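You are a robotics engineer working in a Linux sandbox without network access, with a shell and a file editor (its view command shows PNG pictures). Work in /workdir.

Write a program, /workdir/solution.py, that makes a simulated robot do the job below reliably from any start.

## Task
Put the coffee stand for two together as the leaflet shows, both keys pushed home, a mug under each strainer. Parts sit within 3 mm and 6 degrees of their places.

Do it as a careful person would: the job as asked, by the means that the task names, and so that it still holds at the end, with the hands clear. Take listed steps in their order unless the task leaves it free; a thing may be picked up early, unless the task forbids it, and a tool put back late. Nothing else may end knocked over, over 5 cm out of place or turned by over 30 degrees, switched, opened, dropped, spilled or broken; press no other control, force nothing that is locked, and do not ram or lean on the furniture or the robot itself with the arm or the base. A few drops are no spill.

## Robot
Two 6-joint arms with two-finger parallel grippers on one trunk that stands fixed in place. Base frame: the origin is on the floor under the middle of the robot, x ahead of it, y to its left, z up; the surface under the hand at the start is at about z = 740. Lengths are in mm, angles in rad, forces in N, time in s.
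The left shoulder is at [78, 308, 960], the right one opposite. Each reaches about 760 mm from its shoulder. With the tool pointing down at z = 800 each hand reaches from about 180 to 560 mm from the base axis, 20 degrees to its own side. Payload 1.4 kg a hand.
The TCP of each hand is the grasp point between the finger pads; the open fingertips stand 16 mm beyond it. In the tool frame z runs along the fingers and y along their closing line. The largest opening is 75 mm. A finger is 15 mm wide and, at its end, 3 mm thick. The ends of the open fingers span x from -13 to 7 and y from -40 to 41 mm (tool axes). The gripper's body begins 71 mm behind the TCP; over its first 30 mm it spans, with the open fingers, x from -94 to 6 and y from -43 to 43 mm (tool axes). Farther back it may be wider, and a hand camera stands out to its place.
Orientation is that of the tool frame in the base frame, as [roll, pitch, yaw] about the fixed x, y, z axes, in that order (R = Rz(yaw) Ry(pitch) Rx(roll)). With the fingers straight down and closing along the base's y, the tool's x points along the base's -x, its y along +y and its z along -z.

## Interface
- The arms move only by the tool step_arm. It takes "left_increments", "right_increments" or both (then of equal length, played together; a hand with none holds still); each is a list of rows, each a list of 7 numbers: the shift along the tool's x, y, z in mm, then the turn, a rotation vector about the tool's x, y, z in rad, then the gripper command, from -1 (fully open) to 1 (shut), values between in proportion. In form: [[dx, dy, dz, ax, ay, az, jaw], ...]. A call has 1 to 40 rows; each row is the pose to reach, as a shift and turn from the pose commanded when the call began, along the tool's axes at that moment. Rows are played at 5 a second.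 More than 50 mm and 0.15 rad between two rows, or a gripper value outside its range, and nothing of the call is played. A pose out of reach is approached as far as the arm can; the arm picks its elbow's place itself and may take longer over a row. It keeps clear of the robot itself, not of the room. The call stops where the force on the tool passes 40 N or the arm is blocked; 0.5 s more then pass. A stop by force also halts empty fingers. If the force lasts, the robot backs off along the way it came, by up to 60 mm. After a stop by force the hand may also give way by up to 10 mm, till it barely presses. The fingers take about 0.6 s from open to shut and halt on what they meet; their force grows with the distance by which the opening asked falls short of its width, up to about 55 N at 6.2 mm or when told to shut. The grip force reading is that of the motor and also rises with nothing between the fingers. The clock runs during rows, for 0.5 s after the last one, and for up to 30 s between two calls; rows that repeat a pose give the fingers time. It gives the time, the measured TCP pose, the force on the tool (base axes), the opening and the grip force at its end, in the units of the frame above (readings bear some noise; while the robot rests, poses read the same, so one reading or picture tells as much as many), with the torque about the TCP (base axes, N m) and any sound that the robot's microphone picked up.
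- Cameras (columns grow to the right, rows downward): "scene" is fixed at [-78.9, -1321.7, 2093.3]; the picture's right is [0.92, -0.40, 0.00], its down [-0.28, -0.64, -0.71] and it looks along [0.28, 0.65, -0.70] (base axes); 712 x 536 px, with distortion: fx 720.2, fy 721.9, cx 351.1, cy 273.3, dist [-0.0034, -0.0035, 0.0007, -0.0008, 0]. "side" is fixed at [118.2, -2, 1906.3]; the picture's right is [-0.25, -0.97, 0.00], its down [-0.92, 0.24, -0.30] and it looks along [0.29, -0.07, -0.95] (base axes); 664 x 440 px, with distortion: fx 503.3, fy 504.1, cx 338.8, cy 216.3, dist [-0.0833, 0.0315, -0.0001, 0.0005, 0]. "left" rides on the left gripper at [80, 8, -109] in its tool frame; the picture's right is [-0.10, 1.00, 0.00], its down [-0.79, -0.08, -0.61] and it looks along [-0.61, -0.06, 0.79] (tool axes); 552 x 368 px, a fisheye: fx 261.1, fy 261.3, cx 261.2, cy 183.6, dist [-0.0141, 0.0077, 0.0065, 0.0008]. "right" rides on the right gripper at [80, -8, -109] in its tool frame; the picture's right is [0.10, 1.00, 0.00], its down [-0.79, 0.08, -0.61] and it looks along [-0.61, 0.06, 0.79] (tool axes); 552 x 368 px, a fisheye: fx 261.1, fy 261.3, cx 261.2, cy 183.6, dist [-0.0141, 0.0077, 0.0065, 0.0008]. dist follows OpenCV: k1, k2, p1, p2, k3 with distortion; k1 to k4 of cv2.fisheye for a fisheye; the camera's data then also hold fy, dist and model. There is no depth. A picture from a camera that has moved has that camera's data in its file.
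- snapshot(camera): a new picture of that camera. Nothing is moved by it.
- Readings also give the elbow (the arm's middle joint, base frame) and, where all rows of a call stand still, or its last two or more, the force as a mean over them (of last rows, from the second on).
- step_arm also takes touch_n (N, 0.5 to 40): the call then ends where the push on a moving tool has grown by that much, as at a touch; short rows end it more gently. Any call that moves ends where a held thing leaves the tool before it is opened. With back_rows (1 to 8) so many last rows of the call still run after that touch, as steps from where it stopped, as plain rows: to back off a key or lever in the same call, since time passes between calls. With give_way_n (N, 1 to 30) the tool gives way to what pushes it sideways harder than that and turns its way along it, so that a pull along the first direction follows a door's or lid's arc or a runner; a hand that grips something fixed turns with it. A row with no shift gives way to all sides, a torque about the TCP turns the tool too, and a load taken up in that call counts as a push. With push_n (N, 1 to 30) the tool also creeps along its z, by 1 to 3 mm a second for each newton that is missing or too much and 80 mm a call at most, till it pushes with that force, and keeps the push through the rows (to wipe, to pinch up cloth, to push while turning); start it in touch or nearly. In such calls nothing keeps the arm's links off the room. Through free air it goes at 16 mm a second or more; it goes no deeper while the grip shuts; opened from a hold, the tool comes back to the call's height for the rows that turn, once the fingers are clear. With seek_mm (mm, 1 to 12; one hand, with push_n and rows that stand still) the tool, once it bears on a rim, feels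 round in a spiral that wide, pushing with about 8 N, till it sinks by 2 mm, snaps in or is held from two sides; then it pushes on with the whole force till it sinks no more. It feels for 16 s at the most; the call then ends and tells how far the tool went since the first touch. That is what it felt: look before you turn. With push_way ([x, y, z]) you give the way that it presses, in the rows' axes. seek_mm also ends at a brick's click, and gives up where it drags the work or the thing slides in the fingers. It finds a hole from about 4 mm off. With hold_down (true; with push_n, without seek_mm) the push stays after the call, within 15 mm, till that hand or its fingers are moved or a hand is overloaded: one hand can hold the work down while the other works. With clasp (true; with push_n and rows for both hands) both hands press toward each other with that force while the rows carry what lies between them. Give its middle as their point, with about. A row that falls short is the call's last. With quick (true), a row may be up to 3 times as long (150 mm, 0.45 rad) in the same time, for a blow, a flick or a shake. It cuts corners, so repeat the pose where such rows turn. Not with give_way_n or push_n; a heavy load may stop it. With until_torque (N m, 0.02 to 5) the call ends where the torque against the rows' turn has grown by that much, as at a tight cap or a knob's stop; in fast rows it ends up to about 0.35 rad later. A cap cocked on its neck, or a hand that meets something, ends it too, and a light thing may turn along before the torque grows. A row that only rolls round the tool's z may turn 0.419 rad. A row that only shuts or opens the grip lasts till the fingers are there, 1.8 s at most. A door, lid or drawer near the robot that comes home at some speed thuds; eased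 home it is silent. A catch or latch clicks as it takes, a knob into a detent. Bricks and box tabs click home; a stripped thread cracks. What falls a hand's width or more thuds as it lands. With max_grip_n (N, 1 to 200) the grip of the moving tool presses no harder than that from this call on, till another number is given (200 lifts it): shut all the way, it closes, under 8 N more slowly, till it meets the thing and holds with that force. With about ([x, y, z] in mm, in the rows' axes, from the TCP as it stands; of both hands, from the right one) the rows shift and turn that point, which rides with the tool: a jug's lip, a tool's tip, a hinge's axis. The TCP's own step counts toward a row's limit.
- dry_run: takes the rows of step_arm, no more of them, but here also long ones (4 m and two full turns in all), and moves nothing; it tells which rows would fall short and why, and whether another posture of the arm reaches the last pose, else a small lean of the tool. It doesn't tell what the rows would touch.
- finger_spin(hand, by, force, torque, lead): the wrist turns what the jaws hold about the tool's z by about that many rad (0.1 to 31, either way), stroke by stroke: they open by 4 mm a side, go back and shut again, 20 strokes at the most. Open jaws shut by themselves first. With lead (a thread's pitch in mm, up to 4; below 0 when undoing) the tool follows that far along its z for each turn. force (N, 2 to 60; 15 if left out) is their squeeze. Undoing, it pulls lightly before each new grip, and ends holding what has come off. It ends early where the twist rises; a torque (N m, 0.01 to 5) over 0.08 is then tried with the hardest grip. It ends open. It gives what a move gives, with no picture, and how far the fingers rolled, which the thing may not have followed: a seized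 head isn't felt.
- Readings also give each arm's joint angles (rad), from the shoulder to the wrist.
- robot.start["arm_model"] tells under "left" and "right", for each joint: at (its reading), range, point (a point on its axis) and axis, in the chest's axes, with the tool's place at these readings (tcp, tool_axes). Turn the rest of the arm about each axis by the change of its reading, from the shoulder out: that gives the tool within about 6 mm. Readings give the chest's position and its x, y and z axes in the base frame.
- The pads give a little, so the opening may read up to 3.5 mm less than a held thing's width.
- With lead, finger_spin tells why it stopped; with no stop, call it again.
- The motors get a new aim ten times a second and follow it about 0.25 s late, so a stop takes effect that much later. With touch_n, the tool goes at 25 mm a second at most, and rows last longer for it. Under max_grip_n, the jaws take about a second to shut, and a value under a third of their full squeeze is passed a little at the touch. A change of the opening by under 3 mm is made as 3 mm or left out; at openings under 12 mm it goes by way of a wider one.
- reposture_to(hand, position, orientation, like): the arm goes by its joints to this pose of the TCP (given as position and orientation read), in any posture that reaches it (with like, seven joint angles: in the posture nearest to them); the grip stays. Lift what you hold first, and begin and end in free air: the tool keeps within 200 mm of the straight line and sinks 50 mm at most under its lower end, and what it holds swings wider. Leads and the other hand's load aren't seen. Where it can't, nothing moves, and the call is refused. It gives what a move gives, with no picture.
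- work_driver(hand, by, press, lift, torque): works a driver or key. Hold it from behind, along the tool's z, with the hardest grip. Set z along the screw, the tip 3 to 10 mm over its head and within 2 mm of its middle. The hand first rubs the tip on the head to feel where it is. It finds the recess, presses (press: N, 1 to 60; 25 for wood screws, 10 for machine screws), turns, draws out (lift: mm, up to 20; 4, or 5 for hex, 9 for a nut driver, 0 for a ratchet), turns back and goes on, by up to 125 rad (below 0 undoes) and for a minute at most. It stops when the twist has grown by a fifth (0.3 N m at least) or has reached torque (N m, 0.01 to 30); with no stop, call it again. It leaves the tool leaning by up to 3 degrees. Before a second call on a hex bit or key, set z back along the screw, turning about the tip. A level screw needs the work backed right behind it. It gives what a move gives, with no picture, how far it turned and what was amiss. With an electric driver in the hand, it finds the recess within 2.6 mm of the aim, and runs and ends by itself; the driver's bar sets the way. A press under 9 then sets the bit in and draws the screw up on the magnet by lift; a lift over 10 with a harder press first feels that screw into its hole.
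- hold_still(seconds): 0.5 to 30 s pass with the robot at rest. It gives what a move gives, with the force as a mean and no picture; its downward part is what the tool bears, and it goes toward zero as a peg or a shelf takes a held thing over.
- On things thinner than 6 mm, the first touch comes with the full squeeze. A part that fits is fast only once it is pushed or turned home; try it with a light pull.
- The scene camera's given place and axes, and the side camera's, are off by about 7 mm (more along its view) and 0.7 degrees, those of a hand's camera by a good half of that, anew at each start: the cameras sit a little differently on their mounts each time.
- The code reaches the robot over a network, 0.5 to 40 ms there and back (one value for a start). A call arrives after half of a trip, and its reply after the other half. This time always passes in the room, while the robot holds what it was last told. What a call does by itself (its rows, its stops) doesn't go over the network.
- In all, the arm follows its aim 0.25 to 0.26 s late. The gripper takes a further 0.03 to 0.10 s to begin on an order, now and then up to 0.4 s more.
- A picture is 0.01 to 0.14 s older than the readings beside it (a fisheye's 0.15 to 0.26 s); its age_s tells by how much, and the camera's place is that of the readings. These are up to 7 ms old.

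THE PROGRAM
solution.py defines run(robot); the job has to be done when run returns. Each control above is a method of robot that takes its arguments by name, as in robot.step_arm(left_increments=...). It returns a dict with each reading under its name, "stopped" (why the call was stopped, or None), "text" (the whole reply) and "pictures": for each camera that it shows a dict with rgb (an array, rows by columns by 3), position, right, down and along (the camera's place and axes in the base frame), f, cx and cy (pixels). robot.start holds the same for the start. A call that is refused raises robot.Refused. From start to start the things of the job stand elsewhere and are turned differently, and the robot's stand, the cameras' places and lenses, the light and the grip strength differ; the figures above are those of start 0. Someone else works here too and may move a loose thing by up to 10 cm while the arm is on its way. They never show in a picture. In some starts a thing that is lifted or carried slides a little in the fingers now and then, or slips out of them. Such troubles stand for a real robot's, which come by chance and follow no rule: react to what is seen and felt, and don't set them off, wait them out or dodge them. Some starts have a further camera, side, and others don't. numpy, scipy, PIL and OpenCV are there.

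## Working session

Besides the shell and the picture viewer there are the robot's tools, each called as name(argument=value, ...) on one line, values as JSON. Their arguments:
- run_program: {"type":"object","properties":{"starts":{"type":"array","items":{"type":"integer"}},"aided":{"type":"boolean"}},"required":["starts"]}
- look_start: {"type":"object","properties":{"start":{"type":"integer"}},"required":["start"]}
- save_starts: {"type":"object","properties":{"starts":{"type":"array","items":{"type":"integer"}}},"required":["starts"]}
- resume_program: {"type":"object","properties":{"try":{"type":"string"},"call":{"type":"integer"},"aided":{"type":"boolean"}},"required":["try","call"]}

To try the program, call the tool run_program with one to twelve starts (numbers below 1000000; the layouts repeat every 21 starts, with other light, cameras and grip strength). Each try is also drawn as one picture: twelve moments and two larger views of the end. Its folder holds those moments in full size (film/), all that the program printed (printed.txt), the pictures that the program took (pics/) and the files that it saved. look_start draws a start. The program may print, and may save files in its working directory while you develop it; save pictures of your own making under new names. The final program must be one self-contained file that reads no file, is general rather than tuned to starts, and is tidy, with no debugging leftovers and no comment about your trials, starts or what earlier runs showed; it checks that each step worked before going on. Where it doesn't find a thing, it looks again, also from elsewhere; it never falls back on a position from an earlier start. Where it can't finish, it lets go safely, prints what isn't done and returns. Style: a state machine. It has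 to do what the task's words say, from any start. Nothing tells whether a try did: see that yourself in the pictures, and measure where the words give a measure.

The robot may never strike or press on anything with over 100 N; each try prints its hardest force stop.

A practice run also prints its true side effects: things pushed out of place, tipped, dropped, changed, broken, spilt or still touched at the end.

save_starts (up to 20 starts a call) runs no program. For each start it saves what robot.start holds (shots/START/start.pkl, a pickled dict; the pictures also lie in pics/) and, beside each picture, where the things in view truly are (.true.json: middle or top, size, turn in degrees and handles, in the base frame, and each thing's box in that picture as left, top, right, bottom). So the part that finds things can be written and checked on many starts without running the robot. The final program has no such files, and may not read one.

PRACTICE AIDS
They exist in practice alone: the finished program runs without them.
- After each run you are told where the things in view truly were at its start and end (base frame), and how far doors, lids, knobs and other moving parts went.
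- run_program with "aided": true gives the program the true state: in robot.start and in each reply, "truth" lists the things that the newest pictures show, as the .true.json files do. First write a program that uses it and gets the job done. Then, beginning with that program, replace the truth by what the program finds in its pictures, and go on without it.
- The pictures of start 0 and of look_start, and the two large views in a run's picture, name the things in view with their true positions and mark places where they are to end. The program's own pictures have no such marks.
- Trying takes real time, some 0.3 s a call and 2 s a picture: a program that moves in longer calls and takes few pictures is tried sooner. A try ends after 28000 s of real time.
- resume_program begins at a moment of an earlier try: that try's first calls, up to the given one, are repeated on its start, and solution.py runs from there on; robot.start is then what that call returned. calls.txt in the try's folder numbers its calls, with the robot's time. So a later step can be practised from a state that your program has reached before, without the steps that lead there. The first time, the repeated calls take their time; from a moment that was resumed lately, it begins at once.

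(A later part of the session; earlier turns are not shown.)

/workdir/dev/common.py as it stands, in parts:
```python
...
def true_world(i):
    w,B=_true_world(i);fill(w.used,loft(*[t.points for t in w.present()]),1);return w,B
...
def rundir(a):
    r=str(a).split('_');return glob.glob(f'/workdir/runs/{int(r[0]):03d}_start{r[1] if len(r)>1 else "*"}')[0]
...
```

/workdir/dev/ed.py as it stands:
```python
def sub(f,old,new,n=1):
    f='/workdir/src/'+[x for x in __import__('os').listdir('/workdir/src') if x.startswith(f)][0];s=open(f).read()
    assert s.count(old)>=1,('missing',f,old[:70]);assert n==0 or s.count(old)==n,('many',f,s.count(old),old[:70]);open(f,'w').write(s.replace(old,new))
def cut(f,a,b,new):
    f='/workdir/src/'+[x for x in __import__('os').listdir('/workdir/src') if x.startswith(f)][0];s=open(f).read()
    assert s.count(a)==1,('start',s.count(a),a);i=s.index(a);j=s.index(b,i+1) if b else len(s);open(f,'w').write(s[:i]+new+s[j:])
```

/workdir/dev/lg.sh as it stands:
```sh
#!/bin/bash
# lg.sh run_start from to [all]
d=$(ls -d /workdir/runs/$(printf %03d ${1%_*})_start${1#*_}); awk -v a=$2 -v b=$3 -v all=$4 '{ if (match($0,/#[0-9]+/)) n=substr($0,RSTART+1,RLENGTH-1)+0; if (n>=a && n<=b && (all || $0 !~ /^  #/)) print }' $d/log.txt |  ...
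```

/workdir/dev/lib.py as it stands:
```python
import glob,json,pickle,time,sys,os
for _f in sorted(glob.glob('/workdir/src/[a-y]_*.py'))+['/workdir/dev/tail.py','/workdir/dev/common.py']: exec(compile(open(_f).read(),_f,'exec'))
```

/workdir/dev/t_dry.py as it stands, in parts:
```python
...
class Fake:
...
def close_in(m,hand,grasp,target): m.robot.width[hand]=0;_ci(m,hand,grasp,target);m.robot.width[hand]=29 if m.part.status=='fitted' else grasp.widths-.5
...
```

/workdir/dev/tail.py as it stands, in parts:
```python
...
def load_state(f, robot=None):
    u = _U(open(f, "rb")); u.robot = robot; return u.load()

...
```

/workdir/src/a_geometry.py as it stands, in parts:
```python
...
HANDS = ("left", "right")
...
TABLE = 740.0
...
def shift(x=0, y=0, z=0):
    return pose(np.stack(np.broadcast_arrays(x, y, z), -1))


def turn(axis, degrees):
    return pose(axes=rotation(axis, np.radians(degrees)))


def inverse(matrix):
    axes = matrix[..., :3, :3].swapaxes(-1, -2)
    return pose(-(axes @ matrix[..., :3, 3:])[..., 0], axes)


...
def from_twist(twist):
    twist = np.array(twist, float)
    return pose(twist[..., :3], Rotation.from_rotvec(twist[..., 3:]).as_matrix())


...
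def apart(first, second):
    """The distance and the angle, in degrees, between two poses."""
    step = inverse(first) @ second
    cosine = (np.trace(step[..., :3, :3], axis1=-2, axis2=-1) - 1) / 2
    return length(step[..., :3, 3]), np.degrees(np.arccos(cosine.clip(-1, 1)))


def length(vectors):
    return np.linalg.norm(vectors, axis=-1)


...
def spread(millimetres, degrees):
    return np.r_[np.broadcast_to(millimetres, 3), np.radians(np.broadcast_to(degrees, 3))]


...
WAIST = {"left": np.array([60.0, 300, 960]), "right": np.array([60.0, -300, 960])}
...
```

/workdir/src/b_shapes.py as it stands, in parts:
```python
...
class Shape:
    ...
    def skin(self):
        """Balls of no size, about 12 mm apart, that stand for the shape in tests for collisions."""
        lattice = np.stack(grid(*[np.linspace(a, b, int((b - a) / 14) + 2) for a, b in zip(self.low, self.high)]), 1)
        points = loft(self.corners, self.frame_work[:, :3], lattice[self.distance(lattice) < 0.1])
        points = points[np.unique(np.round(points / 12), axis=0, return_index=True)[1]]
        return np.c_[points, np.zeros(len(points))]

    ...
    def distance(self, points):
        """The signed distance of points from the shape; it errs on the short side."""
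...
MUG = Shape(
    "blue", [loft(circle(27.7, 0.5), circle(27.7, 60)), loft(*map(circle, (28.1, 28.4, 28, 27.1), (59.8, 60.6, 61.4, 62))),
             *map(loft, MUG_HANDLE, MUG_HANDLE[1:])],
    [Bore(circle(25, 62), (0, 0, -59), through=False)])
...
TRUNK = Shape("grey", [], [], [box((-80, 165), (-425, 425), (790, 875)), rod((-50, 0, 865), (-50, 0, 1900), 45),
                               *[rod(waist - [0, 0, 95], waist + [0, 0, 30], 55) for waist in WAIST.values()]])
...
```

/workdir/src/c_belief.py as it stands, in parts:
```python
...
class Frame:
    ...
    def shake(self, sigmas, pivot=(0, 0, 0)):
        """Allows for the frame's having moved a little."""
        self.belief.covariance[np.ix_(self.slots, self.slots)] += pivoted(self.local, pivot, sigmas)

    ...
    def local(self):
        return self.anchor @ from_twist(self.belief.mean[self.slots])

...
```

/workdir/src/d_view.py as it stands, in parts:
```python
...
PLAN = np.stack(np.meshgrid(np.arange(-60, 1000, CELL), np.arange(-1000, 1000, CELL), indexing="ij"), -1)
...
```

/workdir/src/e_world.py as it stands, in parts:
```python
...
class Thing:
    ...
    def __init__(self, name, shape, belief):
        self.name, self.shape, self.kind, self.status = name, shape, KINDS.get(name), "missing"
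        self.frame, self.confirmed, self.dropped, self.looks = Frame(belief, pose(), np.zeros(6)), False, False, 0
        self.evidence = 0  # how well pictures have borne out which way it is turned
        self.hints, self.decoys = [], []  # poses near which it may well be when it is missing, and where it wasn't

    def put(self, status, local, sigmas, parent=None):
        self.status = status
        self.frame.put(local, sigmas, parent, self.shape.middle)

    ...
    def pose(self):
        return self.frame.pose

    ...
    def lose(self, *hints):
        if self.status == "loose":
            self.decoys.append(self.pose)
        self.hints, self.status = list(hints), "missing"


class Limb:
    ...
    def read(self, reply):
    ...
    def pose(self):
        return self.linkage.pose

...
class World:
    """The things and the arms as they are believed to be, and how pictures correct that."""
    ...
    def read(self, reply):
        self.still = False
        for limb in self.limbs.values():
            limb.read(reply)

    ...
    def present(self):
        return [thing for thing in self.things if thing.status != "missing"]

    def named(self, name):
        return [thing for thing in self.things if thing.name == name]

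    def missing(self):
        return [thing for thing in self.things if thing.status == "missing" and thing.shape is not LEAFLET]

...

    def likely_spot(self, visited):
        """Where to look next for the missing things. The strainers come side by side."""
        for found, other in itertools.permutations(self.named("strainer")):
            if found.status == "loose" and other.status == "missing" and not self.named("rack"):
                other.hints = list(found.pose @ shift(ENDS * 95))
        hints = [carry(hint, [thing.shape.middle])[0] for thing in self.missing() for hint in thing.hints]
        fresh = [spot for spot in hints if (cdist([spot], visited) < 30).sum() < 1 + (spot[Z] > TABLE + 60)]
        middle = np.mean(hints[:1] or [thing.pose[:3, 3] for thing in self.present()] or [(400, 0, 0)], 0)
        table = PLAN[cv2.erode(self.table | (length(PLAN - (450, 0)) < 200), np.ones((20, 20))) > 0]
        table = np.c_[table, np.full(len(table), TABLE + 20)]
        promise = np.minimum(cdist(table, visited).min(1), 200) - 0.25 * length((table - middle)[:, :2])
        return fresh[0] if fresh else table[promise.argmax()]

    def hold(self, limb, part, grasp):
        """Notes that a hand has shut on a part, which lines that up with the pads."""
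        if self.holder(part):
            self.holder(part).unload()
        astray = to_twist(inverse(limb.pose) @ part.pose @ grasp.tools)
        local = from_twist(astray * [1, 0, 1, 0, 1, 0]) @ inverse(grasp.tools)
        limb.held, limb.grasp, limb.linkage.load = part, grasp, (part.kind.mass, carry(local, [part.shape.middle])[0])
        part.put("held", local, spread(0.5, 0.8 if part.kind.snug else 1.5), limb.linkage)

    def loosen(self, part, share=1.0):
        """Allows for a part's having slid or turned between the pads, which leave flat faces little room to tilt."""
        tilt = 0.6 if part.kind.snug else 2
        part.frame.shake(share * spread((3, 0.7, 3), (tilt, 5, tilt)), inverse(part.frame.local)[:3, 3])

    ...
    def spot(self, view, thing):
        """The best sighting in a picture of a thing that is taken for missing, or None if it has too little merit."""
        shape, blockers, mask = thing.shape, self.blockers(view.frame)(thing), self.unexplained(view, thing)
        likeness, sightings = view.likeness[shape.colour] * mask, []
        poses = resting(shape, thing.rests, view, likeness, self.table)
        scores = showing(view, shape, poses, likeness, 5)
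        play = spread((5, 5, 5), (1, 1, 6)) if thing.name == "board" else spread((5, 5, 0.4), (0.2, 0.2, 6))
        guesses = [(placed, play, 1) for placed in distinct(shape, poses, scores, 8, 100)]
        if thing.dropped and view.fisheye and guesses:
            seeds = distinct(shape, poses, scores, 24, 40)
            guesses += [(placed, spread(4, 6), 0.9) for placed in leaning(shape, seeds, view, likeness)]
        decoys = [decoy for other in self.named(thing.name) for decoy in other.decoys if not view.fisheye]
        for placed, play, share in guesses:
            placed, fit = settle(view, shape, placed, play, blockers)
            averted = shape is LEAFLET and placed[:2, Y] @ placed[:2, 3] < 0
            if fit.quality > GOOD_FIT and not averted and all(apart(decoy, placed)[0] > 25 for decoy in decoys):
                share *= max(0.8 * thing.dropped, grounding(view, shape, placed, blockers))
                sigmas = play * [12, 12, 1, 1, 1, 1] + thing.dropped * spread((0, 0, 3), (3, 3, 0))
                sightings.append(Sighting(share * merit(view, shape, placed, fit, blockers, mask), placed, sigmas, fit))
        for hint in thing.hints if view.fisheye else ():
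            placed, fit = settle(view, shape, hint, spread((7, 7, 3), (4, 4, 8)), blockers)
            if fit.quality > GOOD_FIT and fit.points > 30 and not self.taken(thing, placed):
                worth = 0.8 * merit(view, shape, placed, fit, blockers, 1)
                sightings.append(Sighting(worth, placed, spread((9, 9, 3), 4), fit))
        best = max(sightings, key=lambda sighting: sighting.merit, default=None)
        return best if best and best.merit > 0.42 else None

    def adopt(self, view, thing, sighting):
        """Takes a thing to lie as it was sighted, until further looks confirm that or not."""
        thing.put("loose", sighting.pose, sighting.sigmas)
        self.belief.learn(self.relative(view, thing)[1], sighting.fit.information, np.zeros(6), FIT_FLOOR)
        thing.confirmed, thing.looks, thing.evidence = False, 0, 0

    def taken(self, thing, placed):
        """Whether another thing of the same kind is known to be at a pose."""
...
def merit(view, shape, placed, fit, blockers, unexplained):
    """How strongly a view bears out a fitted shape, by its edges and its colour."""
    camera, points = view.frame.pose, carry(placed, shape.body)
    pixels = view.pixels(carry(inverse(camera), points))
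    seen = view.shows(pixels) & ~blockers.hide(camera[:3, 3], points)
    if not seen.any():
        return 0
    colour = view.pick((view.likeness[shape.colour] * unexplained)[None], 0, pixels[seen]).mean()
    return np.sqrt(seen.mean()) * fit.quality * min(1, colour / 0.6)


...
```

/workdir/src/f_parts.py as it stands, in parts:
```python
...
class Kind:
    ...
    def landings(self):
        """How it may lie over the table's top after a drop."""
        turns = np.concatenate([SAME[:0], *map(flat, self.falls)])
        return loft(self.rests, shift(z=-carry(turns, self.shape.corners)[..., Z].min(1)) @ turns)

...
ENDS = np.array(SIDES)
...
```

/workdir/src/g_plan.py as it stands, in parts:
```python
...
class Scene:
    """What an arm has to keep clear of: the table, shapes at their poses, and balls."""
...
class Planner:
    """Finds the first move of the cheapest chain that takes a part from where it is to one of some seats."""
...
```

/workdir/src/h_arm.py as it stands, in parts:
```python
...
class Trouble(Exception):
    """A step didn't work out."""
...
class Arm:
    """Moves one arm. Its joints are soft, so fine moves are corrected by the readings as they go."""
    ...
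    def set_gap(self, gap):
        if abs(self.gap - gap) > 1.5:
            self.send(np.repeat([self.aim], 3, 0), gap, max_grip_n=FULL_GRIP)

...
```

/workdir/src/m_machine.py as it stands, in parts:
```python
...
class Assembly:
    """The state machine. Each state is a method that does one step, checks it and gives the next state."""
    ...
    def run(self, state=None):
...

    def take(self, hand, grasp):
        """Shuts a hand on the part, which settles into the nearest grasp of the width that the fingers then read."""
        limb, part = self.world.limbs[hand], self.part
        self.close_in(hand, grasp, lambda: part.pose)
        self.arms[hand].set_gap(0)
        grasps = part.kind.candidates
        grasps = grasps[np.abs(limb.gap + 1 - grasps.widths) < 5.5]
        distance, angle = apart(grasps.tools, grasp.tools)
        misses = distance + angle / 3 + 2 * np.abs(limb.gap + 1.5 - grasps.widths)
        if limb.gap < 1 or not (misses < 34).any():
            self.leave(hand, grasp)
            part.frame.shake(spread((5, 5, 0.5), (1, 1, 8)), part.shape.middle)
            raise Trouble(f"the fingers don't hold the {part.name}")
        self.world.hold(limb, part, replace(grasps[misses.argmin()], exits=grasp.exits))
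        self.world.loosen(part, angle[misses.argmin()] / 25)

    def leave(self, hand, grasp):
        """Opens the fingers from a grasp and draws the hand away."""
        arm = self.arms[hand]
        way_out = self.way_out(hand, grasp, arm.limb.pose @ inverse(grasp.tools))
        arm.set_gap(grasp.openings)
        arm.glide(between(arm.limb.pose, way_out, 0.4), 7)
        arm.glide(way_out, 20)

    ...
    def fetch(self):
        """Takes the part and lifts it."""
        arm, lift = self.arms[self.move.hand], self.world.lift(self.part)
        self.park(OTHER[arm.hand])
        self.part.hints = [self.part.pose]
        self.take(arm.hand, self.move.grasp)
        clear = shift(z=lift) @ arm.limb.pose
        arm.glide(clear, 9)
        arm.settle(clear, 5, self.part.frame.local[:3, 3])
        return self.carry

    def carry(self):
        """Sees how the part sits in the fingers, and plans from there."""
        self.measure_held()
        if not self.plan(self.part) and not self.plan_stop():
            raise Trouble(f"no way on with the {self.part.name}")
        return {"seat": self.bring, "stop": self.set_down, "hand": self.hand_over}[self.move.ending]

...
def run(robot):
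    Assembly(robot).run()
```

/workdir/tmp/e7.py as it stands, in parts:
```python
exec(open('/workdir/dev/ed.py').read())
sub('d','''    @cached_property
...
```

```bash
cd /workdir && export OMP_NUM_THREADS=1 && python3 - <<'E'
exec(open('/workdir/dev/ed.py').read())
cut('m','    def take(self, hand, grasp):','    def leave(','''    def take(self, hand, grasp):
        """Shuts a hand on the part, which settles into the nearest grasp that suits the width that the fingers read."""
        limb, part, grasps = self.world.limbs[hand], self.part, self.part.kind.candidates
        self.close_in(hand, grasp, lambda: part.pose)
        self.arms[hand].set_gap(0)
        (distance, angle), excess = apart(grasps.tools, grasp.tools), limb.gap - grasps.widths
        misses = np.where((excess > -5) & (excess < 7 + 0.3 * angle), distance + angle / 3 + np.abs(excess + 1), np.inf)
        if limb.gap < 1 or misses.min() > 38:
            self.leave(hand, grasp)
            part.frame.shake(spread((5, 5, 0.5), (1, 1, 8)), part.shape.middle)
            raise Trouble(f"the fingers don't hold the {part.name}")
        self.world.hold(limb, part, replace(grasps[misses.argmin()], exits=grasp.exits))
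        self.world.loosen(part, misses.min() / 25)

''')
sub('e','''        self.hints, self.decoys = [], []  # poses near which it may well be when it is missing, and where it wasn't
''','''        self.hints, self.decoys = [], []  # poses near which it may well be when it is missing, and where it wasn't
        self.leads, self.searches = [], 0  # its doubtful sightings, and the looks that were taken in search of it
''')
sub('e','''        self.hints, self.status = list(hints), "missing"
''','''        self.hints, self.leads, self.status = list(hints), [], "missing"
''')
cut('e','    def likely_spot(self, visited):','    def hold(','''    def likely_spot(self, visited):
        """Where to look next for the missing things: at hints, then at leads and round the table in turn."""
        for found, other in itertools.permutations(self.named("strainer")):
            if found.status == "loose" and other.status == "missing" and not self.named("rack"):
                other.hints = list(found.pose @ shift(ENDS * 95))
        hints, leads = [], []
        for thing in self.missing():
            thing.searches += 1
            hints += [carry(hint, [thing.shape.middle])[0] for hint in thing.hints]
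            leads += [(lead.merit, carry(lead.pose, [thing.shape.middle])[0]) for lead in thing.leads]
        leads = [spot for _, spot in sorted(leads, key=lambda lead: -lead[0])] * (len(visited) % 2)
        fresh = [spot for spot in hints + leads
                 if (cdist([spot], visited) < 30).sum() <= (spot[Z] > TABLE + 60) + len(visited) // 14]
        middle = np.mean(hints[:1] or [thing.pose[:3, 3] for thing in self.present()] or [(400, 0, 0)], 0)
        table = PLAN[cv2.erode(self.table | (length(PLAN - (450, 0)) < 200), np.ones((12, 12))) > 0]
        table = np.c_[table, np.full(len(table), TABLE + 20)]
        promise = np.minimum(cdist(table, visited).min(1), 200) - 0.25 * length((table - middle)[:, :2])
        return fresh[0] if fresh else table[promise.argmax()]

''')
sub('e','''        best = max(sightings, key=lambda sighting: sighting.merit, default=None)
        return best if best and best.merit > 0.42 else None
''','''        best = max(sightings, key=lambda sighting: sighting.merit, default=None)
        if best and best.merit > max(0.25, 0.42 - 0.008 * thing.searches):
            return best
        thing.leads += [best] if best and best.merit > 0.15 else []
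        return None
''')
sub('e','''        thing.confirmed, thing.looks, thing.evidence = False, 0, 0

    def taken''','''        thing.confirmed, thing.looks, thing.evidence = False, 0, 0

    def taken''')
sub('e','min(1, colour / 0.6)','min(1, colour / (0.35 if shape is MUG else 0.6))')
sub('m','''        self.part.hints = [self.part.pose]
''','''        self.part.hints, self.part.searches = [self.part.pose], 0
''')
E
python3 dev/t_spot.py 20_38 mug 236 -263 2>&1 | tail -12; cat dev/mk.sh; cat dev/t_dry.py
```

```text
3 side [323. 316.] dist 1209 table 1 ['q0.76 g1.00 m0.53']
4 scene [457. 353.] dist 1179 table 1 ['q0.61 g1.00 m0.34', 'q0.69 g1.00 m0.42', 'q0.61 g1.00 m0.33', 'q0.75 g1.00 m0.22', 'q0.61 g1.00 m0.35', 'q0.67 g1.00 m0.43', 'q0.61 g1.00 m0.40']
7 left [180. 237.] dist 513 table 1 []
70 right [166. 102.] dist 320 table 1 ['q0.58 g1.00 m0.23', 'q0.47 g1.00 m0.21', 'q0.59 g1.00 m0.19']
81 left [212. 207.] dist 510 table 1 ['q0.85 g1.00 m0.63', 'q0.81 g1.00 m0.67', 'q0.66 g1.00 m0.36', 'q0.80 g1.00 m0.56']
100 right [123.  22.] dist 249 table 1 ['q0.81 g1.00 m0.60', 'q0.73 g1.00 m0.54', 'q0.70 g1.00 m0.34', 'q0.86 g1.00 m0.24', 'q0.86 g1.00 m0.24', 'q0.76 g1.00 m0.43', 'q0.84 g1.00 m0.23', 'q0.42 g1.00 m0.31']
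122 left [178. 274.] dist 639 table 1 []
127 right [386.  83.] dist 353 table 1 ['q0.61 g1.00 m0.50', 'q0.54 g0.96 m0.25', 'q0.51 g0.99 m0.40', 'q0.34 g1.00 m0.34', 'q0.53 g0.88 m0.33']
141 left [196. 195.] dist 476 table 1 []
148 right [225.  14.] dist 244 table 1 ['q0.55 g1.00 m0.28', 'q0.84 g1.00 m0.17', 'q0.67 g1.00 m0.36', 'q0.62 g1.00 m0.08', 'q0.54 g1.00 m0.23', 'q0.58 g1.00 m0.24']
#!/bin/bash
# mk.sh final            -> solution.py without tail
# mk.sh [python lines]   -> solution.py with dev tail; extra lines (RESUME=..., STOP_AT=...) or @file appended
cd /workdir; cat src/[a-y]_*.py > solution.py
if [ "$1" != final ]; then cat dev/tail.py >> solution.py
for a in "$@"; do if [[ $a == @* ]]; then cat "${a:1}" >> solution.py; else echo "$a" >> solution.py; fi; done; fi
python3 -c "import ast;ast.parse(open('/workdir/solution.py').read())"
# t_dry.py [starts] : the state machine on an exact fake robot, looks stubbed; FROM=name starts at that step
exec(open('/workdir/dev/lib.py').read())
from types import SimpleNamespace as NS
Assembly.enter,Assembly.plan=_enter,_plan
class Fake:
    class Refused(Exception): pass
    def __init__(s,start): s.start=start;s.r={k:v for k,v in start.items() if k!='pictures'};s.n=0;s.width={h:0 for h in HANDS}
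    def step_arm(s,**k):
        h='left' if 'left_increments' in k else 'right';rows=np.array(k[h+'_increments']);s.n+=1
        P=from_twist(np.r_[np.zeros((1,6)),rows[:,:6]]);d,a=apart(P[:-1],P[1:]);assert len(rows)<=40 and d.max()<50 and a.max()<8.6,(len(rows),d.max(),a.max())
        T=pose(s.r[h+'_position'],Rotation.from_euler('xyz',s.r[h+'_orientation']).as_matrix())@P[-1]
        s.r[h+'_position']=T[:3,3];s.r[h+'_orientation']=Rotation.from_matrix(T[:3,:3]).as_euler('xyz')
        s.r[h+'_finger_gap']=max((1-rows[-1,6])*37.5,s.width[h]);return dict(s.r,stopped=None,text='')
def look(m,camera,fingers=False):
    m.robot.looks+=1;return NS(fits={t:NS(quality=.8) for t in m.world.present()},frame=m.world.cameras[camera],fisheye=camera in HANDS)
def press(a,goal,way,point,*x,**k): a.glide(goal);a.settle(goal,.1);return 0
_ci=Assembly.close_in
def close_in(m,hand,grasp,target): m.robot.width[hand]=0;_ci(m,hand,grasp,target);m.robot.width[hand]=29 if m.part.status=='fitted' else grasp.widths-.5
def enter(m,state):
    n=state.__name__
    if n in ('fetch','hand_over','set_down','drive','inspect','recover','give_up') : m.txt+=' '+(f'{m.part.name}:{m.move.hand[0]}{m.move.grasp.widths:.0f}({m.move.cost:.0f})' if n=='fetch' else n)
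    try: return state()
    except Trouble as e: m.txt+=f' [{n}: {e}]';raise
Assembly.look,Arm.press,Assembly.close_in,Assembly.enter,Assembly.PATIENCE=look,press,close_in,enter,6
_travel=Arm.travel
def travel(a,goal,scene):
    try: _travel(a,goal,scene)
    except Trouble:
        if os.environ.get('WHY'):
            L=a.limb.linkage;q,room=L.reach(goal);out=f'{a.hand} room {room:.2f}'
            for nm,ang in (('from',L.true_angles),('to',q)):
                Bs=place_balls(L.stance,arm_balls(a.hand,ang,a.limb.hand_and_load()));C=scene.clearance(Bs);b=C.argmin();nh=len(hand_balls(a.hand,0.));nl=len(a.limb.hand_and_load())
                d={t.name:t.shape.distance(carry(inverse(t.pose),Bs[b:b+1,:3]))[0] for t in a.world.present() if t is not a.limb.held};d['table']=Bs[b,2]-TABLE;d['trunk']=TRUNK.distance(Bs[b:b+1,:3])[0];d['arm']=(length(scene.balls[:,:3]-Bs[b,:3])-scene.balls[:,3]).min()
                out+=f" | {nm} {forward(a.hand,ang)[0][:3,3].round()} J{np.degrees(ang).round()} {C[b]:.1f} {'load' if nh<=b<nl else ballname(b if b<nh else b-nl+nh,len(C)-nl+nh)}/{min(d,key=d.get)}"
            print(out,file=sys.stderr)
        raise
Arm.travel=travel
import io,contextlib
for i in (map(int,sys.argv[1:]) if sys.argv[1:] else range(20)):
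    t0=time.time();s=pickle.load(open(f'/workdir/shots/{i}/start.pkl','rb'));r=Fake(s);r.looks=0;m=Assembly(r);w,B=true_world(i);m.txt=''
    m.world=w;m.base=w.named('base')[0];m.arms={h:Arm(r,w,h) for h in HANDS}
    for t in w.things: t.confirmed=True
    for seat in m.seats if os.environ.get('FROM') else ():
        if seat.kind.name==os.environ['FROM']: break
        seat.part=next(t for t in w.named(seat.kind.name) if t.status=='loose');seat.part.put('fitted',seat.local,spread(.3,.1),m.base.frame)
    o=io.StringIO()
    try:
        with contextlib.redirect_stdout(o): m.run(m.choose)
    except Exception: m.txt+='\n'+traceback.format_exc()[-700:]
    print(i,f'{time.time()-t0:.0f}s {r.n}c {r.looks}l',m.txt,'|',[l for l in o.getvalue().splitlines() if not l.startswith('Trouble')] or '',flush=True)
```

```bash
cd /workdir && export OMP_NUM_THREADS=1 && cat > dev/t_far.py <<'E'
exec(open('/workdir/dev/lib.py').read())
for a in sys.argv[1:]:
    r,n,name=a.split(':')
    f=[f for f in sorted(glob.glob(rundir(r)+'/ck/[0-9]*.pkl')) if int(os.path.basename(f)[:4])<=int(n)][-1]
    for d in (-10,0,10,20,30):
        m,st=load_state(f);w=m.world
        for t in w.present():
            if t.frame.parent is None: t.frame.anchor=shift(d)@t.frame.anchor
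        p=max([p for p in w.named(name) if p.status=='loose'],key=lambda p:p.pose[0,3]);out=f'{a} +{d} {p.pose[:2,3].round()}'
        for without in ('','board')[:1+(name=='key')]:
            t0=time.time();sc=Scene([t for t in w.present() if t is not p and t.name!=without]);sc.leeway=1;pl=Planner(w,p,sc)
            out+=f' | {without} n={np.isfinite(pl.taking).sum()} best {pl.taking.min():.1f} {time.time()-t0:.0f}s'
        print(out,flush=True)
E
(python3 dev/t_far.py 20_32:290:key > tmp/o1 2>&1 &) ; python3 dev/t_far.py 20_27:1090:strainer 20_32:770:crest; cat tmp/o1
```

```text
20_27:1090:strainer +-10 [725. 197.] |  n=222 best 3.1 4s
20_27:1090:strainer +0 [735. 197.] |  n=213 best 3.6 1s
20_27:1090:strainer +10 [745. 197.] |  n=172 best 3.6 1s
20_27:1090:strainer +20 [755. 197.] |  n=80 best 4.8 1s
20_27:1090:strainer +30 [765. 197.] |  n=24 best 5.9 1s
20_32:770:crest +-10 [733. -72.] |  n=300 best 6.9 2s
20_32:770:crest +0 [743. -72.] |  n=192 best 7.0 1s
20_32:770:crest +10 [753. -72.] |  n=88 best 7.4 1s
20_32:770:crest +20 [763. -72.] |  n=34 best 8.9 1s
20_32:770:crest +30 [773. -72.] |  n=12 best 10.7 1s
20_32:290:key +-10 [ 743. -334.] |  n=47 best 5.7 3s | board n=4 best 6.1 0s
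20_32:290:key +0 [ 753. -334.] |  n=21 best 6.2 2s | board n=37 best 5.0 2s
20_32:290:key +10 [ 763. -334.] |  n=9 best 8.5 2s | board n=11 best 7.4 1s
20_32:290:key +20 [ 773. -334.] |  n=2 best 13.0 2s | board n=1 best 17.7 1s
```

```bash
cd /workdir && export OMP_NUM_THREADS=1 && W=210 dev/lg.sh 19_17 1440 1520 | grep -v "^LOOK" | head -40; cat dev/t_drop.py | head -40
```

```text
 key loose in base [225.1 -62.2 9.9 51.1 -87.6 -86.5] sd [0.73 1.03 0.34 1.33 0.45 1.19]
 TRUTH [216. -56. 9.] yaw -117.0 tilt 90 est-truth [0.1 -1.8 1.2] base [445.0, -250.0] -90.0
STATE #1440 t=1830 real=2146 reopen key
STATE #1440 t=1830 real=2146 check key
 key fitted in base [124.4 0.6 221.9 0.1 0. 180.] sd [2.55 0.64 0.73 1.05 1.05 1.05]
 TRUTH [126. 1. 232.] yaw -180.0 tilt 0 est-truth [-1.6 -0.4 -0.1] base [445.0, -250.0] -90.0
 key fitted in base [125.6 0.7 221.8 1.6 -0.7 179.9] sd [0.5 0.58 0.52 0.96 0.8 0.86]
 TRUTH [126. 1. 232.] yaw -180.0 tilt 0 est-truth [-0.2 -0.4 -0.2] base [445.0, -250.0] -90.0
STATE #1445 t=1836 real=2152 choose key
 key fitted in base [125. -0. 222. -0. -0. 180.] sd [0.5 0.5 0.5 0.15 0.15 0.15]
 TRUTH [126. 1. 232.] yaw -180.0 tilt 0 est-truth [-1. -1. 0.] base [445.0, -250.0] -90.0
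PLAN key 3.3s right w20 tcp[-10. 9.3 10.] z[-0.42 -0.91 0.] > hand [306.3 1.4 1072.4] cost 19.4
STATE #1447 t=1840 real=2158 fetch key
 key loose in base [224.8 -61.9 9.4 51.9 -87.8 -87.] sd [0.62 0.78 0.27 1.17 0.41 0.98]
 TRUTH [216. -56. 9.] yaw -117.0 tilt 90 est-truth [-0.2 -1.5 0.6] base [445.0, -250.0] -90.0
STATE #1464 t=1859 real=2172 carry key
 key held in base [225.9 -60.2 33.2 52.9 -87.9 -88.] sd [2.23 1.6 0.45 0.94 0.76 1.5] off grasp [-0.3 -0.1 -0.9 -0.3 1. -0.2]
 TRUTH [216. -55. 33.] yaw -117.0 tilt 90 est-truth [0.9 -0.7 0.3] base [445.0, -250.0] -90.0
PLAN key 3.5s right w20 tcp[-9.9 10.2 9.9] z[-0.41 -0.91 0.] > hand [309.6 112.9 1080.] cost 14.1
STATE #1466 t=1859 real=2178 hand_over key
 key held in base [-366.2 -128.5 336.7 79.3 42.2 -18.4] sd [2.94 2.25 1.28 1.07 0.81 1.58] off grasp [-0.9 0.2 0.3 -0.6 0. -0.6]
 TRUTH [-365. -138. 337.] yaw 17.0 tilt 90 est-truth [1.6 -0.1 -0.2] base [445.0, -250.0] -90.0
 key held in base [-365. -127.3 336.1 79.5 42.3 -18.7] sd [1.78 1.42 0.75 0.98 0.68 0.96] off grasp [-1.6 0.3 1.5 -0.7 0.4 -0.6]
 TRUTH [-365. -138. 337.] yaw 17.0 tilt 90 est-truth [2.8 1.1 -0.8] base [445.0, -250.0] -90.0
STATE #1493 t=1901 real=2220 carry key
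 key held in base [-365. -128.8 336. 79. 43.1 -18.9] sd [1.7 1.34 1.43 1.3 1.04 0.75] off grasp [3.1 -0. -0.6 -0.8 -0.2 -0.1]
 TRUTH [-364. -138. 337.] yaw 16.0 tilt 90 est-truth [1.9 -0.4 -0.9] base [445.0, -250.0] -90.0
PLAN key 8.5s None
TROUBLE no way on with the key
STATE #1495 t=1902 real=2230 recover key
STATE #1495 t=1902 real=2230 carry key
 key held in base [-364.2 -129. 336.2 78.5 44. -19.2] sd [1.96 1.55 1.67 1.32 1.03 0.73] off grasp [3.8 -0.4 -1.6 -1.7 -0.6 -0.1]
 TRUTH [-364. -138. 337.] yaw 16.0 tilt 90 est-truth [2.7 -0.6 -0.7] base [445.0, -250.0] -90.0
PLAN key 6.5s None
TROUBLE no way on with the key
STATE #1496 t=1902 real=2243 recover key
STATE #1496 t=1902 real=2243 carry key
 key held in base [-363.2 -129.6 336.3 78. 45.1 -19.] sd [2.01 1.62 1.75 1.36 1.04 0.73] off grasp [5. -0.6 -2.8 -2.3 -1.5 -0.3]
 TRUTH [-364. -138. 337.] yaw 16.0 tilt 90 est-truth [3.9 -1.1 -0.7] base [445.0, -250.0] -90.0
PLAN key 5.9s None
# t_drop.py part run:n[,n].. : find a dropped part anew in these looks
exec(open('/workdir/dev/lib.py').read())
ims=[];name=sys.argv[1]
_S=Sighting
def Sighting(m,pl,sg,f):
    if os.environ.get('V'): print('   ',carry(pl,[p.shape.middle])[0].round(),'up',pl[2,:3].round(2),'z',pl[:3,2].round(1),f'q{f.quality:.2f} n{f.points} merit {m:.2f}',sg[2])
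    return _S(m,pl,sg,f)
for a in sys.argv[2:]:
    r,ns=a.split(':')
    for n in ns.split(','):
        m,v,cam=at_look(r,int(n));w=m.world
        for t in w.things: t.__dict__.setdefault('dropped',False)
        c=[t for t in w.named(name) if t.status in('missing','loose')];p=m.part if m.part in c else min(c,key=lambda t:(t.status!='missing',t.confirmed))
        p.status='missing';p.hints=[];p.dropped=not os.environ.get('UP')
        for t in w.things: t.decoys=[]
        v.fits=w.observe(v,[t for t in w.present() if t.shape.clear]);t0=time.time()
        bl=w.blockers(v.frame)(p)
        s=w.spot(v,p);print(r,n,cam,s and round(s.merit,2),f'{time.time()-t0:.1f}s')
        if s:
            w.adopt(v,p,s)
            if v.fisheye: print('  turn',w.turn_right(v,p))
            print('  =>',carry(p.pose,[p.shape.middle])[0].round(),'up',p.pose[2,:3].round(2),'z',p.pose[:3,2].round(1))
            v.fits[p]=w.measure(v,p,bl);u=v.pixels(carry(inverse(v.frame.pose)@p.pose,[p.shape.middle]))[0]*3;im=overlay(w,v,v.fits,3,[p]);h=200 if v.fisheye else 90
            ims.append(cv2.resize(cv2.getRectSubPix(im,(2*h,2*h),tuple(map(float,u))),(300,300)))
        else: ims.append(cv2.resize(bright(v.rgb),(300,300)))
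sheet(ims,min(5,len(ims)))
```

```bash
cd /workdir && export OMP_NUM_THREADS=1 && python3 - <<'E'
s=open('/workdir/dev/t_dry.py').read()
head=s[:s.index('import io,contextlib')]
open('/workdir/dev/t_drydrop.py','w').write(head.replace('# t_dry.py [starts] : the state machine on an exact fake robot, looks stubbed; FROM=name starts at that step','# t_drydrop.py part count [seed]: a part in each of its landings, brought to its seat on the fake robot')+'''
import io,contextlib
name=sys.argv[1];rng=np.random.default_rng(int(sys.argv[3]) if sys.argv[3:] else 0)
_hold=World.hold
def hold(w,limb,part,grasp):
    _hold(w,limb,part,grasp);c=pose(-part.frame.local[:3,3]*0);part.frame.anchor=from_twist(rng.normal(size=6)*spread((1.5,.3,1.5),(.7,2,.7)))@part.frame.anchor
World.hold=hold
for k in range(int(sys.argv[2])):
    i=int(rng.integers(20));t0=time.time();s=pickle.load(open(f'/workdir/shots/{i}/start.pkl','rb'));r=Fake(s);r.looks=0;m=Assembly(r);w,B=true_world(i);m.txt=''
    m.world=w;m.base=w.named('base')[0];m.arms={h:Arm(r,w,h) for h in HANDS};m.inspections=[]
    for t in w.things: t.confirmed=True
    last=[s for s in m.seats if s.kind.name==name][-1]
    for seat in m.seats:
        if seat is last: break
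        seat.part=next(t for t in w.named(seat.kind.name) if t.status=='loose');seat.part.put('fitted',seat.local,spread(.3,.1),m.base.frame)
    m.seats=m.seats[:m.seats.index(last)+1];p=next(t for t in w.named(name) if t.status=='loose');m.readied=list(w.things)
    L=p.kind.landings[len(p.kind.rests):];j=k%len(L)
    while True:
        M=shift(rng.uniform(240,640),B[1,3]+rng.uniform(-420,420),TABLE)@turn(Z,rng.uniform(0,360))@L[j]
        if Scene([t for t in w.present() if t is not p]).__class__ and min(t.shape.distance(carry(inverse(t.pose)@M,p.shape.skin[:,:3])).min() for t in w.present() if t is not p)>25 and TRUNK.distance(M[None,:3,3])[0]>60 and min(length(M[:2,3]-v[:2]) for v in WAIST.values())<600: break
    p.put('loose',M,spread(.3,.1));p.dropped=True
    o=io.StringIO()
    try:
        with contextlib.redirect_stdout(o): m.run(m.choose)
    except Exception: m.txt+='\\n'+traceback.format_exc()[-700:]
    print(f'start {i} landing {j} at {M[:2,3].round()} {time.time()-t0:.0f}s',m.txt.replace('set_down','D').replace('hand_over','H'),'|',[l for l in o.getvalue().splitlines() if not l.startswith('Trouble')] or 'OK',flush=True)
''')
E
(timeout 560 python3 dev/t_drydrop.py key 12 > tmp/o1 2>&1 &) ; timeout 280 python3 dev/t_drydrop.py mug 6; timeout 280 python3 dev/t_drydrop.py strainer 6; cat tmp/o1
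```

```text
start 17 landing 0 at [253. -57.] 12s  mug:l56(6) D mug:r56(2) | OK
start 12 landing 1 at [300. -42.] 1s  mug:r56(2) | OK
start 17 landing 2 at [ 509. -502.] 1s  [choose: no way to bring a mug to its place] recover [choose: no way to bring a mug to its place] give_up | ['Not done: mug']
start 5 landing 3 at [246. 105.] 2s  mug:r4(12) | OK
start 6 landing 4 at [595. 226.] 16s  mug:l56(13) H D mug:l56(2) | OK
start 4 landing 5 at [ 244. -363.] 16s  mug:r56(12) H D mug:r56(2) | OK
start 17 landing 0 at [253. -57.] 12s  strainer:r14(12) D strainer:r14(6) D strainer:r14(2) | OK
start 12 landing 1 at [ 319. -344.] 3s  strainer:r14(7) D strainer:r14(2) | OK
start 12 landing 2 at [286. 192.] 8s  [choose: no way to bring a strainer to its place] recover [choose: no way to bring a strainer to its place] give_up | ['Not done: strainer']
start 18 landing 0 at [629. 328.] 11s  strainer:l14(16) [carry: no way on with the strainer] recover [carry: no way on with the strainer] recover [carry: no way on with the strainer] give_up | ['Not done: strainer']
start 13 landing 1 at [246. 117.] 11s  [choose: no way to bring a strainer to its place] recover [choose: no way to bring a strainer to its place] give_up | ['Not done: strainer']
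start 8 landing 2 at [ 267. -381.] 6s  [choose: no way to bring a strainer to its place] recover [choose: no way to bring a strainer to its place] give_up | ['Not done: strainer']
start 17 landing 0 at [253. -57.] 13s  key:r48(20) H D key:r18(3) drive | OK
start 12 landing 1 at [573. 241.] 14s  key:l8(12) [carry: no way on with the key] recover [carry: no way on with the key] recover [carry: no way on with the key] give_up | ['Not done: key']
start 14 landing 2 at [261. -80.] 11s  key:r20(23) H D key:r18(3) drive | OK
start 4 landing 3 at [452. -10.] 4s  key:l8(12) H drive | OK
start 10 landing 0 at [596. 221.] 10s  [choose: no way to bring a key to its place] recover [choose: no way to bring a key to its place] give_up | ['Not done: key']
start 19 landing 1 at [333. 254.] 13s  key:l8(12) [carry: no way on with the key] recover [carry: no way on with the key] recover [carry: no way on with the key] give_up | ['Not done: key']
start 3 landing 2 at [251.  84.] 5s  key:l48(19) H drive | OK
start 12 landing 3 at [ 595. -230.] 6s  key:r8(10) D key:r18(3) drive | OK
start 4 landing 0 at [ 579. -548.] 16s  key:r20(28) H D key:r18(3) drive | OK
start 11 landing 1 at [348.  26.] 4s  key:l48(13) H drive | OK
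```

```bash
cd /workdir && grep -H -B0 "TROUBLE.*left the fingers\|TROUBLE.*isn't where\|TROUBLE.*show well" runs/0*/log.txt | sed 's/runs.//; s/.log.txt//' | sort | uniq -c | tail -40; ls -d runs/0* | wc -l
```

```text
     13 014_start14:TROUBLE the key isn't where it was
      1 014_start14:TROUBLE the mug isn't where it was
      1 014_start14:TROUBLE the post isn't where it was
      1 014_start16:TROUBLE the mug isn't where it was
      1 014_start2:TROUBLE the post doesn't show well in the fingers
     14 014_start4:TROUBLE the key isn't where it was
      3 014_start7:TROUBLE the mug doesn't show well in the fingers
     14 014_start8:TROUBLE the post doesn't show well in the fingers
      1 016_start12:TROUBLE the mug isn't where it was
      1 016_start1:TROUBLE the dish has left the fingers
      1 016_start4:TROUBLE the post isn't where it was
      1 016_start7:TROUBLE the post isn't where it was
      1 016_start8:TROUBLE the post isn't where it was
      1 016_start9:TROUBLE the mug has left the fingers
      2 017_start0:TROUBLE the key isn't where it was
      1 017_start14:TROUBLE the mug has left the fingers
      1 017_start14:TROUBLE the mug isn't where it was
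      2 017_start15:TROUBLE the key isn't where it was
      1 017_start15:TROUBLE the post has left the fingers
      1 017_start20:TROUBLE the post isn't where it was
      1 017_start20:TROUBLE the strainer doesn't show well in the fingers
      1 017_start5:TROUBLE the mug isn't where it was
      1 017_start5:TROUBLE the strainer isn't where it was
      1 017_start7:TROUBLE the key isn't where it was
      1 018_start10:TROUBLE the mug has left the fingers
      1 018_start19:TROUBLE the strainer isn't where it was
      2 018_start20:TROUBLE the board isn't where it was
      1 018_start20:TROUBLE the key isn't where it was
      1 018_start2:TROUBLE the dish has left the fingers
      1 018_start2:TROUBLE the mug has left the fingers
      1 018_start7:TROUBLE the mug isn't where it was
      1 018_start7:TROUBLE the strainer isn't where it was
      2 019_start15:TROUBLE the board has left the fingers
      1 019_start18:TROUBLE the board isn't where it was
      1 019_start1:TROUBLE the dish has left the fingers
      1 019_start1:TROUBLE the post isn't where it was
      1 019_start1:TROUBLE the strainer isn't where it was
      2 019_start2:TROUBLE the dish has left the fingers
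      5 019_start6:TROUBLE the strainer isn't where it was
      1 019_start9:TROUBLE the post has left the fingers
87
```

```bash
cd /workdir && for r in 019_start1 019_start2 019_start9 019_start15 018_start10 017_start14; do echo "== $r"; grep -B5 "TROUBLE.*left the fingers" runs/$r/log.txt | sed -E 's/ +/ /g; s/\[ /[/g' | cut -c1-260 | grep -v "^LOOK\|TRUTH"; done 2>&1 | head -70; grep -c "" runs/020_start*/log.txt | tr '\n' ' '; grep -h "^!!" runs/020_start*/log.txt | grep -v "joints allow" | sed -E 's/[0-9.-]+/N/g' | cut -c1-150 | sort | uniq -c | sort -rn | head
```

```text
== 019_start1
PLAN dish 0.1s left w70 tcp[-0.4 1.8 25.6] z[0.01 0. -1. ] > seat [441.9 100.2 768.1] cost 1.2
STATE #162 t=211 real=310 bring dish
 #163 213.4 l n7 d[135.8 117.6 -33.8] p[411.5 72.1 839.4] F[-1.6 0.5 -1.4] g0.0 7.6 
!! stopped in row 6 (left hand): the held thing left the tool; the commanded pose is now the measured one | left joints allow a turn about the tool's z of: [0.698, -3.491] stopped in row 6 (left hand): the held thing left the tool; the commanded pose is now th
TROUBLE the dish has left the fingers
== 019_start2
 #52 105.4 r n3 d[0. 0. 0.] p[318.9 -96.9 766.9] F[-0.3 -0.1 -0.7] g67.7 53.3 
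 #53 106.2 r n1 d[0.2 0.4 -8. ] p[316.6 -98.6 771.2] F[0.1 0.4 -2.4] g67.7 53.1 
 #54 106.9 r n1 d[-0.9 2.1 -10.5] p[317.9 -97.9 782.7] F[-0.6 0. -1.6] g68.8 0.1 
 #55 107.7 r n1 d[-0.3 1.2 -8. ] p[319.8 -97.5 785.4] F[-2.9 -1.3 0.5] g0.0 40.7 
!! stopped in row 1 (right hand): the held thing left the tool; the commanded pose is now the measured one | right joints allow a turn about the tool's z of: [1.222, -2.967] stopped in row 1 (right hand): the held thing left the tool; the commanded pose is now
TROUBLE the dish has left the fingers
--
PLAN dish 0.0s right w70 tcp[1.9 1.2 23.8] z[-0.23 -0.14 -0.96] > seat [494. 56. 768.2] cost 2.3
STATE #157 t=238 real=312 bring dish
 #158 241.1 r n16 d[-144.3 49.2 -83. ] p[518.2 -273.7 815. ] F[0.5 0. 0.5] g0.0 36.9 
!! stopped in row 5 (right hand): the held thing left the tool; the commanded pose is now the measured one | right joints allow a turn about the tool's z of: [3.142, -0.873] stopped in row 5 (right hand): the held thing left the tool; the commanded pose is now
TROUBLE the dish has left the fingers
== 019_start9
PLAN post 0.0s right w50 tcp[13.5 0.1 118.7] z[-0.86 -0. -0.51] > seat [444.6 -72.3 753.1] cost 1.1
STATE #526 t=638 real=840 bring post
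 #527 641.3 r n14 d[24.6 95.5 -127.2] p[353.2 -111.1 848.7] F[-0.2 0.3 0.3] g0.0 43.8 
!! stopped in row 9 (right hand): the held thing left the tool; the commanded pose is now the measured one | right joints allow a turn about the tool's z of: [1.396, -2.793] stopped in row 9 (right hand): the held thing left the tool; the commanded pose is now
TROUBLE the post has left the fingers
== 019_start15
PLAN board 0.1s right w18 tcp[66.4 -45.8 17.8] z[-0.77 -0. -0.64] > seat [490. -2. 947.8] cost 2.9
STATE #811 t=1001 real=1239 bring board
 #812 1004.5 r n13 d[-193. 141.4 -136.4] p[615.7 -75.8 957.8] F[-1.1 0. -0.6] g0.0 43.2 
!! stopped in row 5 (right hand): the held thing left the tool; the commanded pose is now the measured one | right joints allow a turn about the tool's z of: [0.175, -0.873] stopped in row 5 (right hand): the held thing left the tool; the commanded pose is now
TROUBLE the board has left the fingers
--
PLAN board 0.1s right w65 tcp[125.6 -8.5 17.2] z[-0. 0.5 -0.87] > seat [490. -2.1 947.8] cost 2.9
STATE #847 t=1054 real=1287 bring board
 #848 1057.7 r n19 d[11.1 42.3 -275.2] p[651.9 -173.2 948.4] F[-1. -1. -0.8] g0.0 45.5 
!! stopped in row 6 (right hand): the held thing left the tool; the commanded pose is now the measured one | right joints allow a turn about the tool's z of: [1.745, -2.269] stopped in row 6 (right hand): the held thing left the tool; the commanded pose is now
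TROUBLE the board has left the fingers
== 018_start10
PLAN mug 0.1s right w56 tcp[1.9 1.4 38.1] z[-0.29 -0.3 -0.91] > seat [492.5 6.9 772.6] cost 0.8
STATE #302 t=372 real=430 bring mug
 #303 376.0 r n15 d[-162.1 301.2 33.3] p[531.8 -250.2 936.1] F[0.5 0.1 -0.3] g0.0 41.2 
!! stopped in row 7 (right hand): the held thing left the tool; the commanded pose is now the measured one | right joints allow a turn about the tool's z of: [2.793, -1.396] stopped in row 7 (right hand): the held thing left the tool; the commanded pose is now
TROUBLE the mug has left the fingers
== 017_start14
PLAN mug 0.1s left w56 tcp[2.1 -0.4 37.6] z[-0.48 0.14 -0.87] > seat [440.3 59.1 772.6] cost 0.8
STATE #433 t=541 real=711 bring mug
 #434 544.2 l n17 d[141. 111. -137.2] p[317.4 -43.3 867.1] F[0.1 0.6 1. ] g0.0 39.0 
!! stopped in row 6 (left hand): the held thing left the tool; the commanded pose is now the measured one | left joints allow a turn about the tool's z of: [1.396, -2.793] stopped in row 6 (left hand): the held thing left the tool; the commanded pose is now th
TROUBLE the mug has left the fingers
runs/020_start22/log.txt:1957 runs/020_start23/log.txt:2087 runs/020_start24/log.txt:1978 runs/020_start26/log.txt:1992 runs/020_start27/log.txt:1599 runs/020_start30/log.txt:1768 runs/020_start31/log.txt:2001 runs/020_start32/log.txt:1143 runs/020_start35/log.txt:2010 runs/020_start36/log.txt:1950 runs/020_start38/log.txt:167 runs/020_start39/log.txt:2487 
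```

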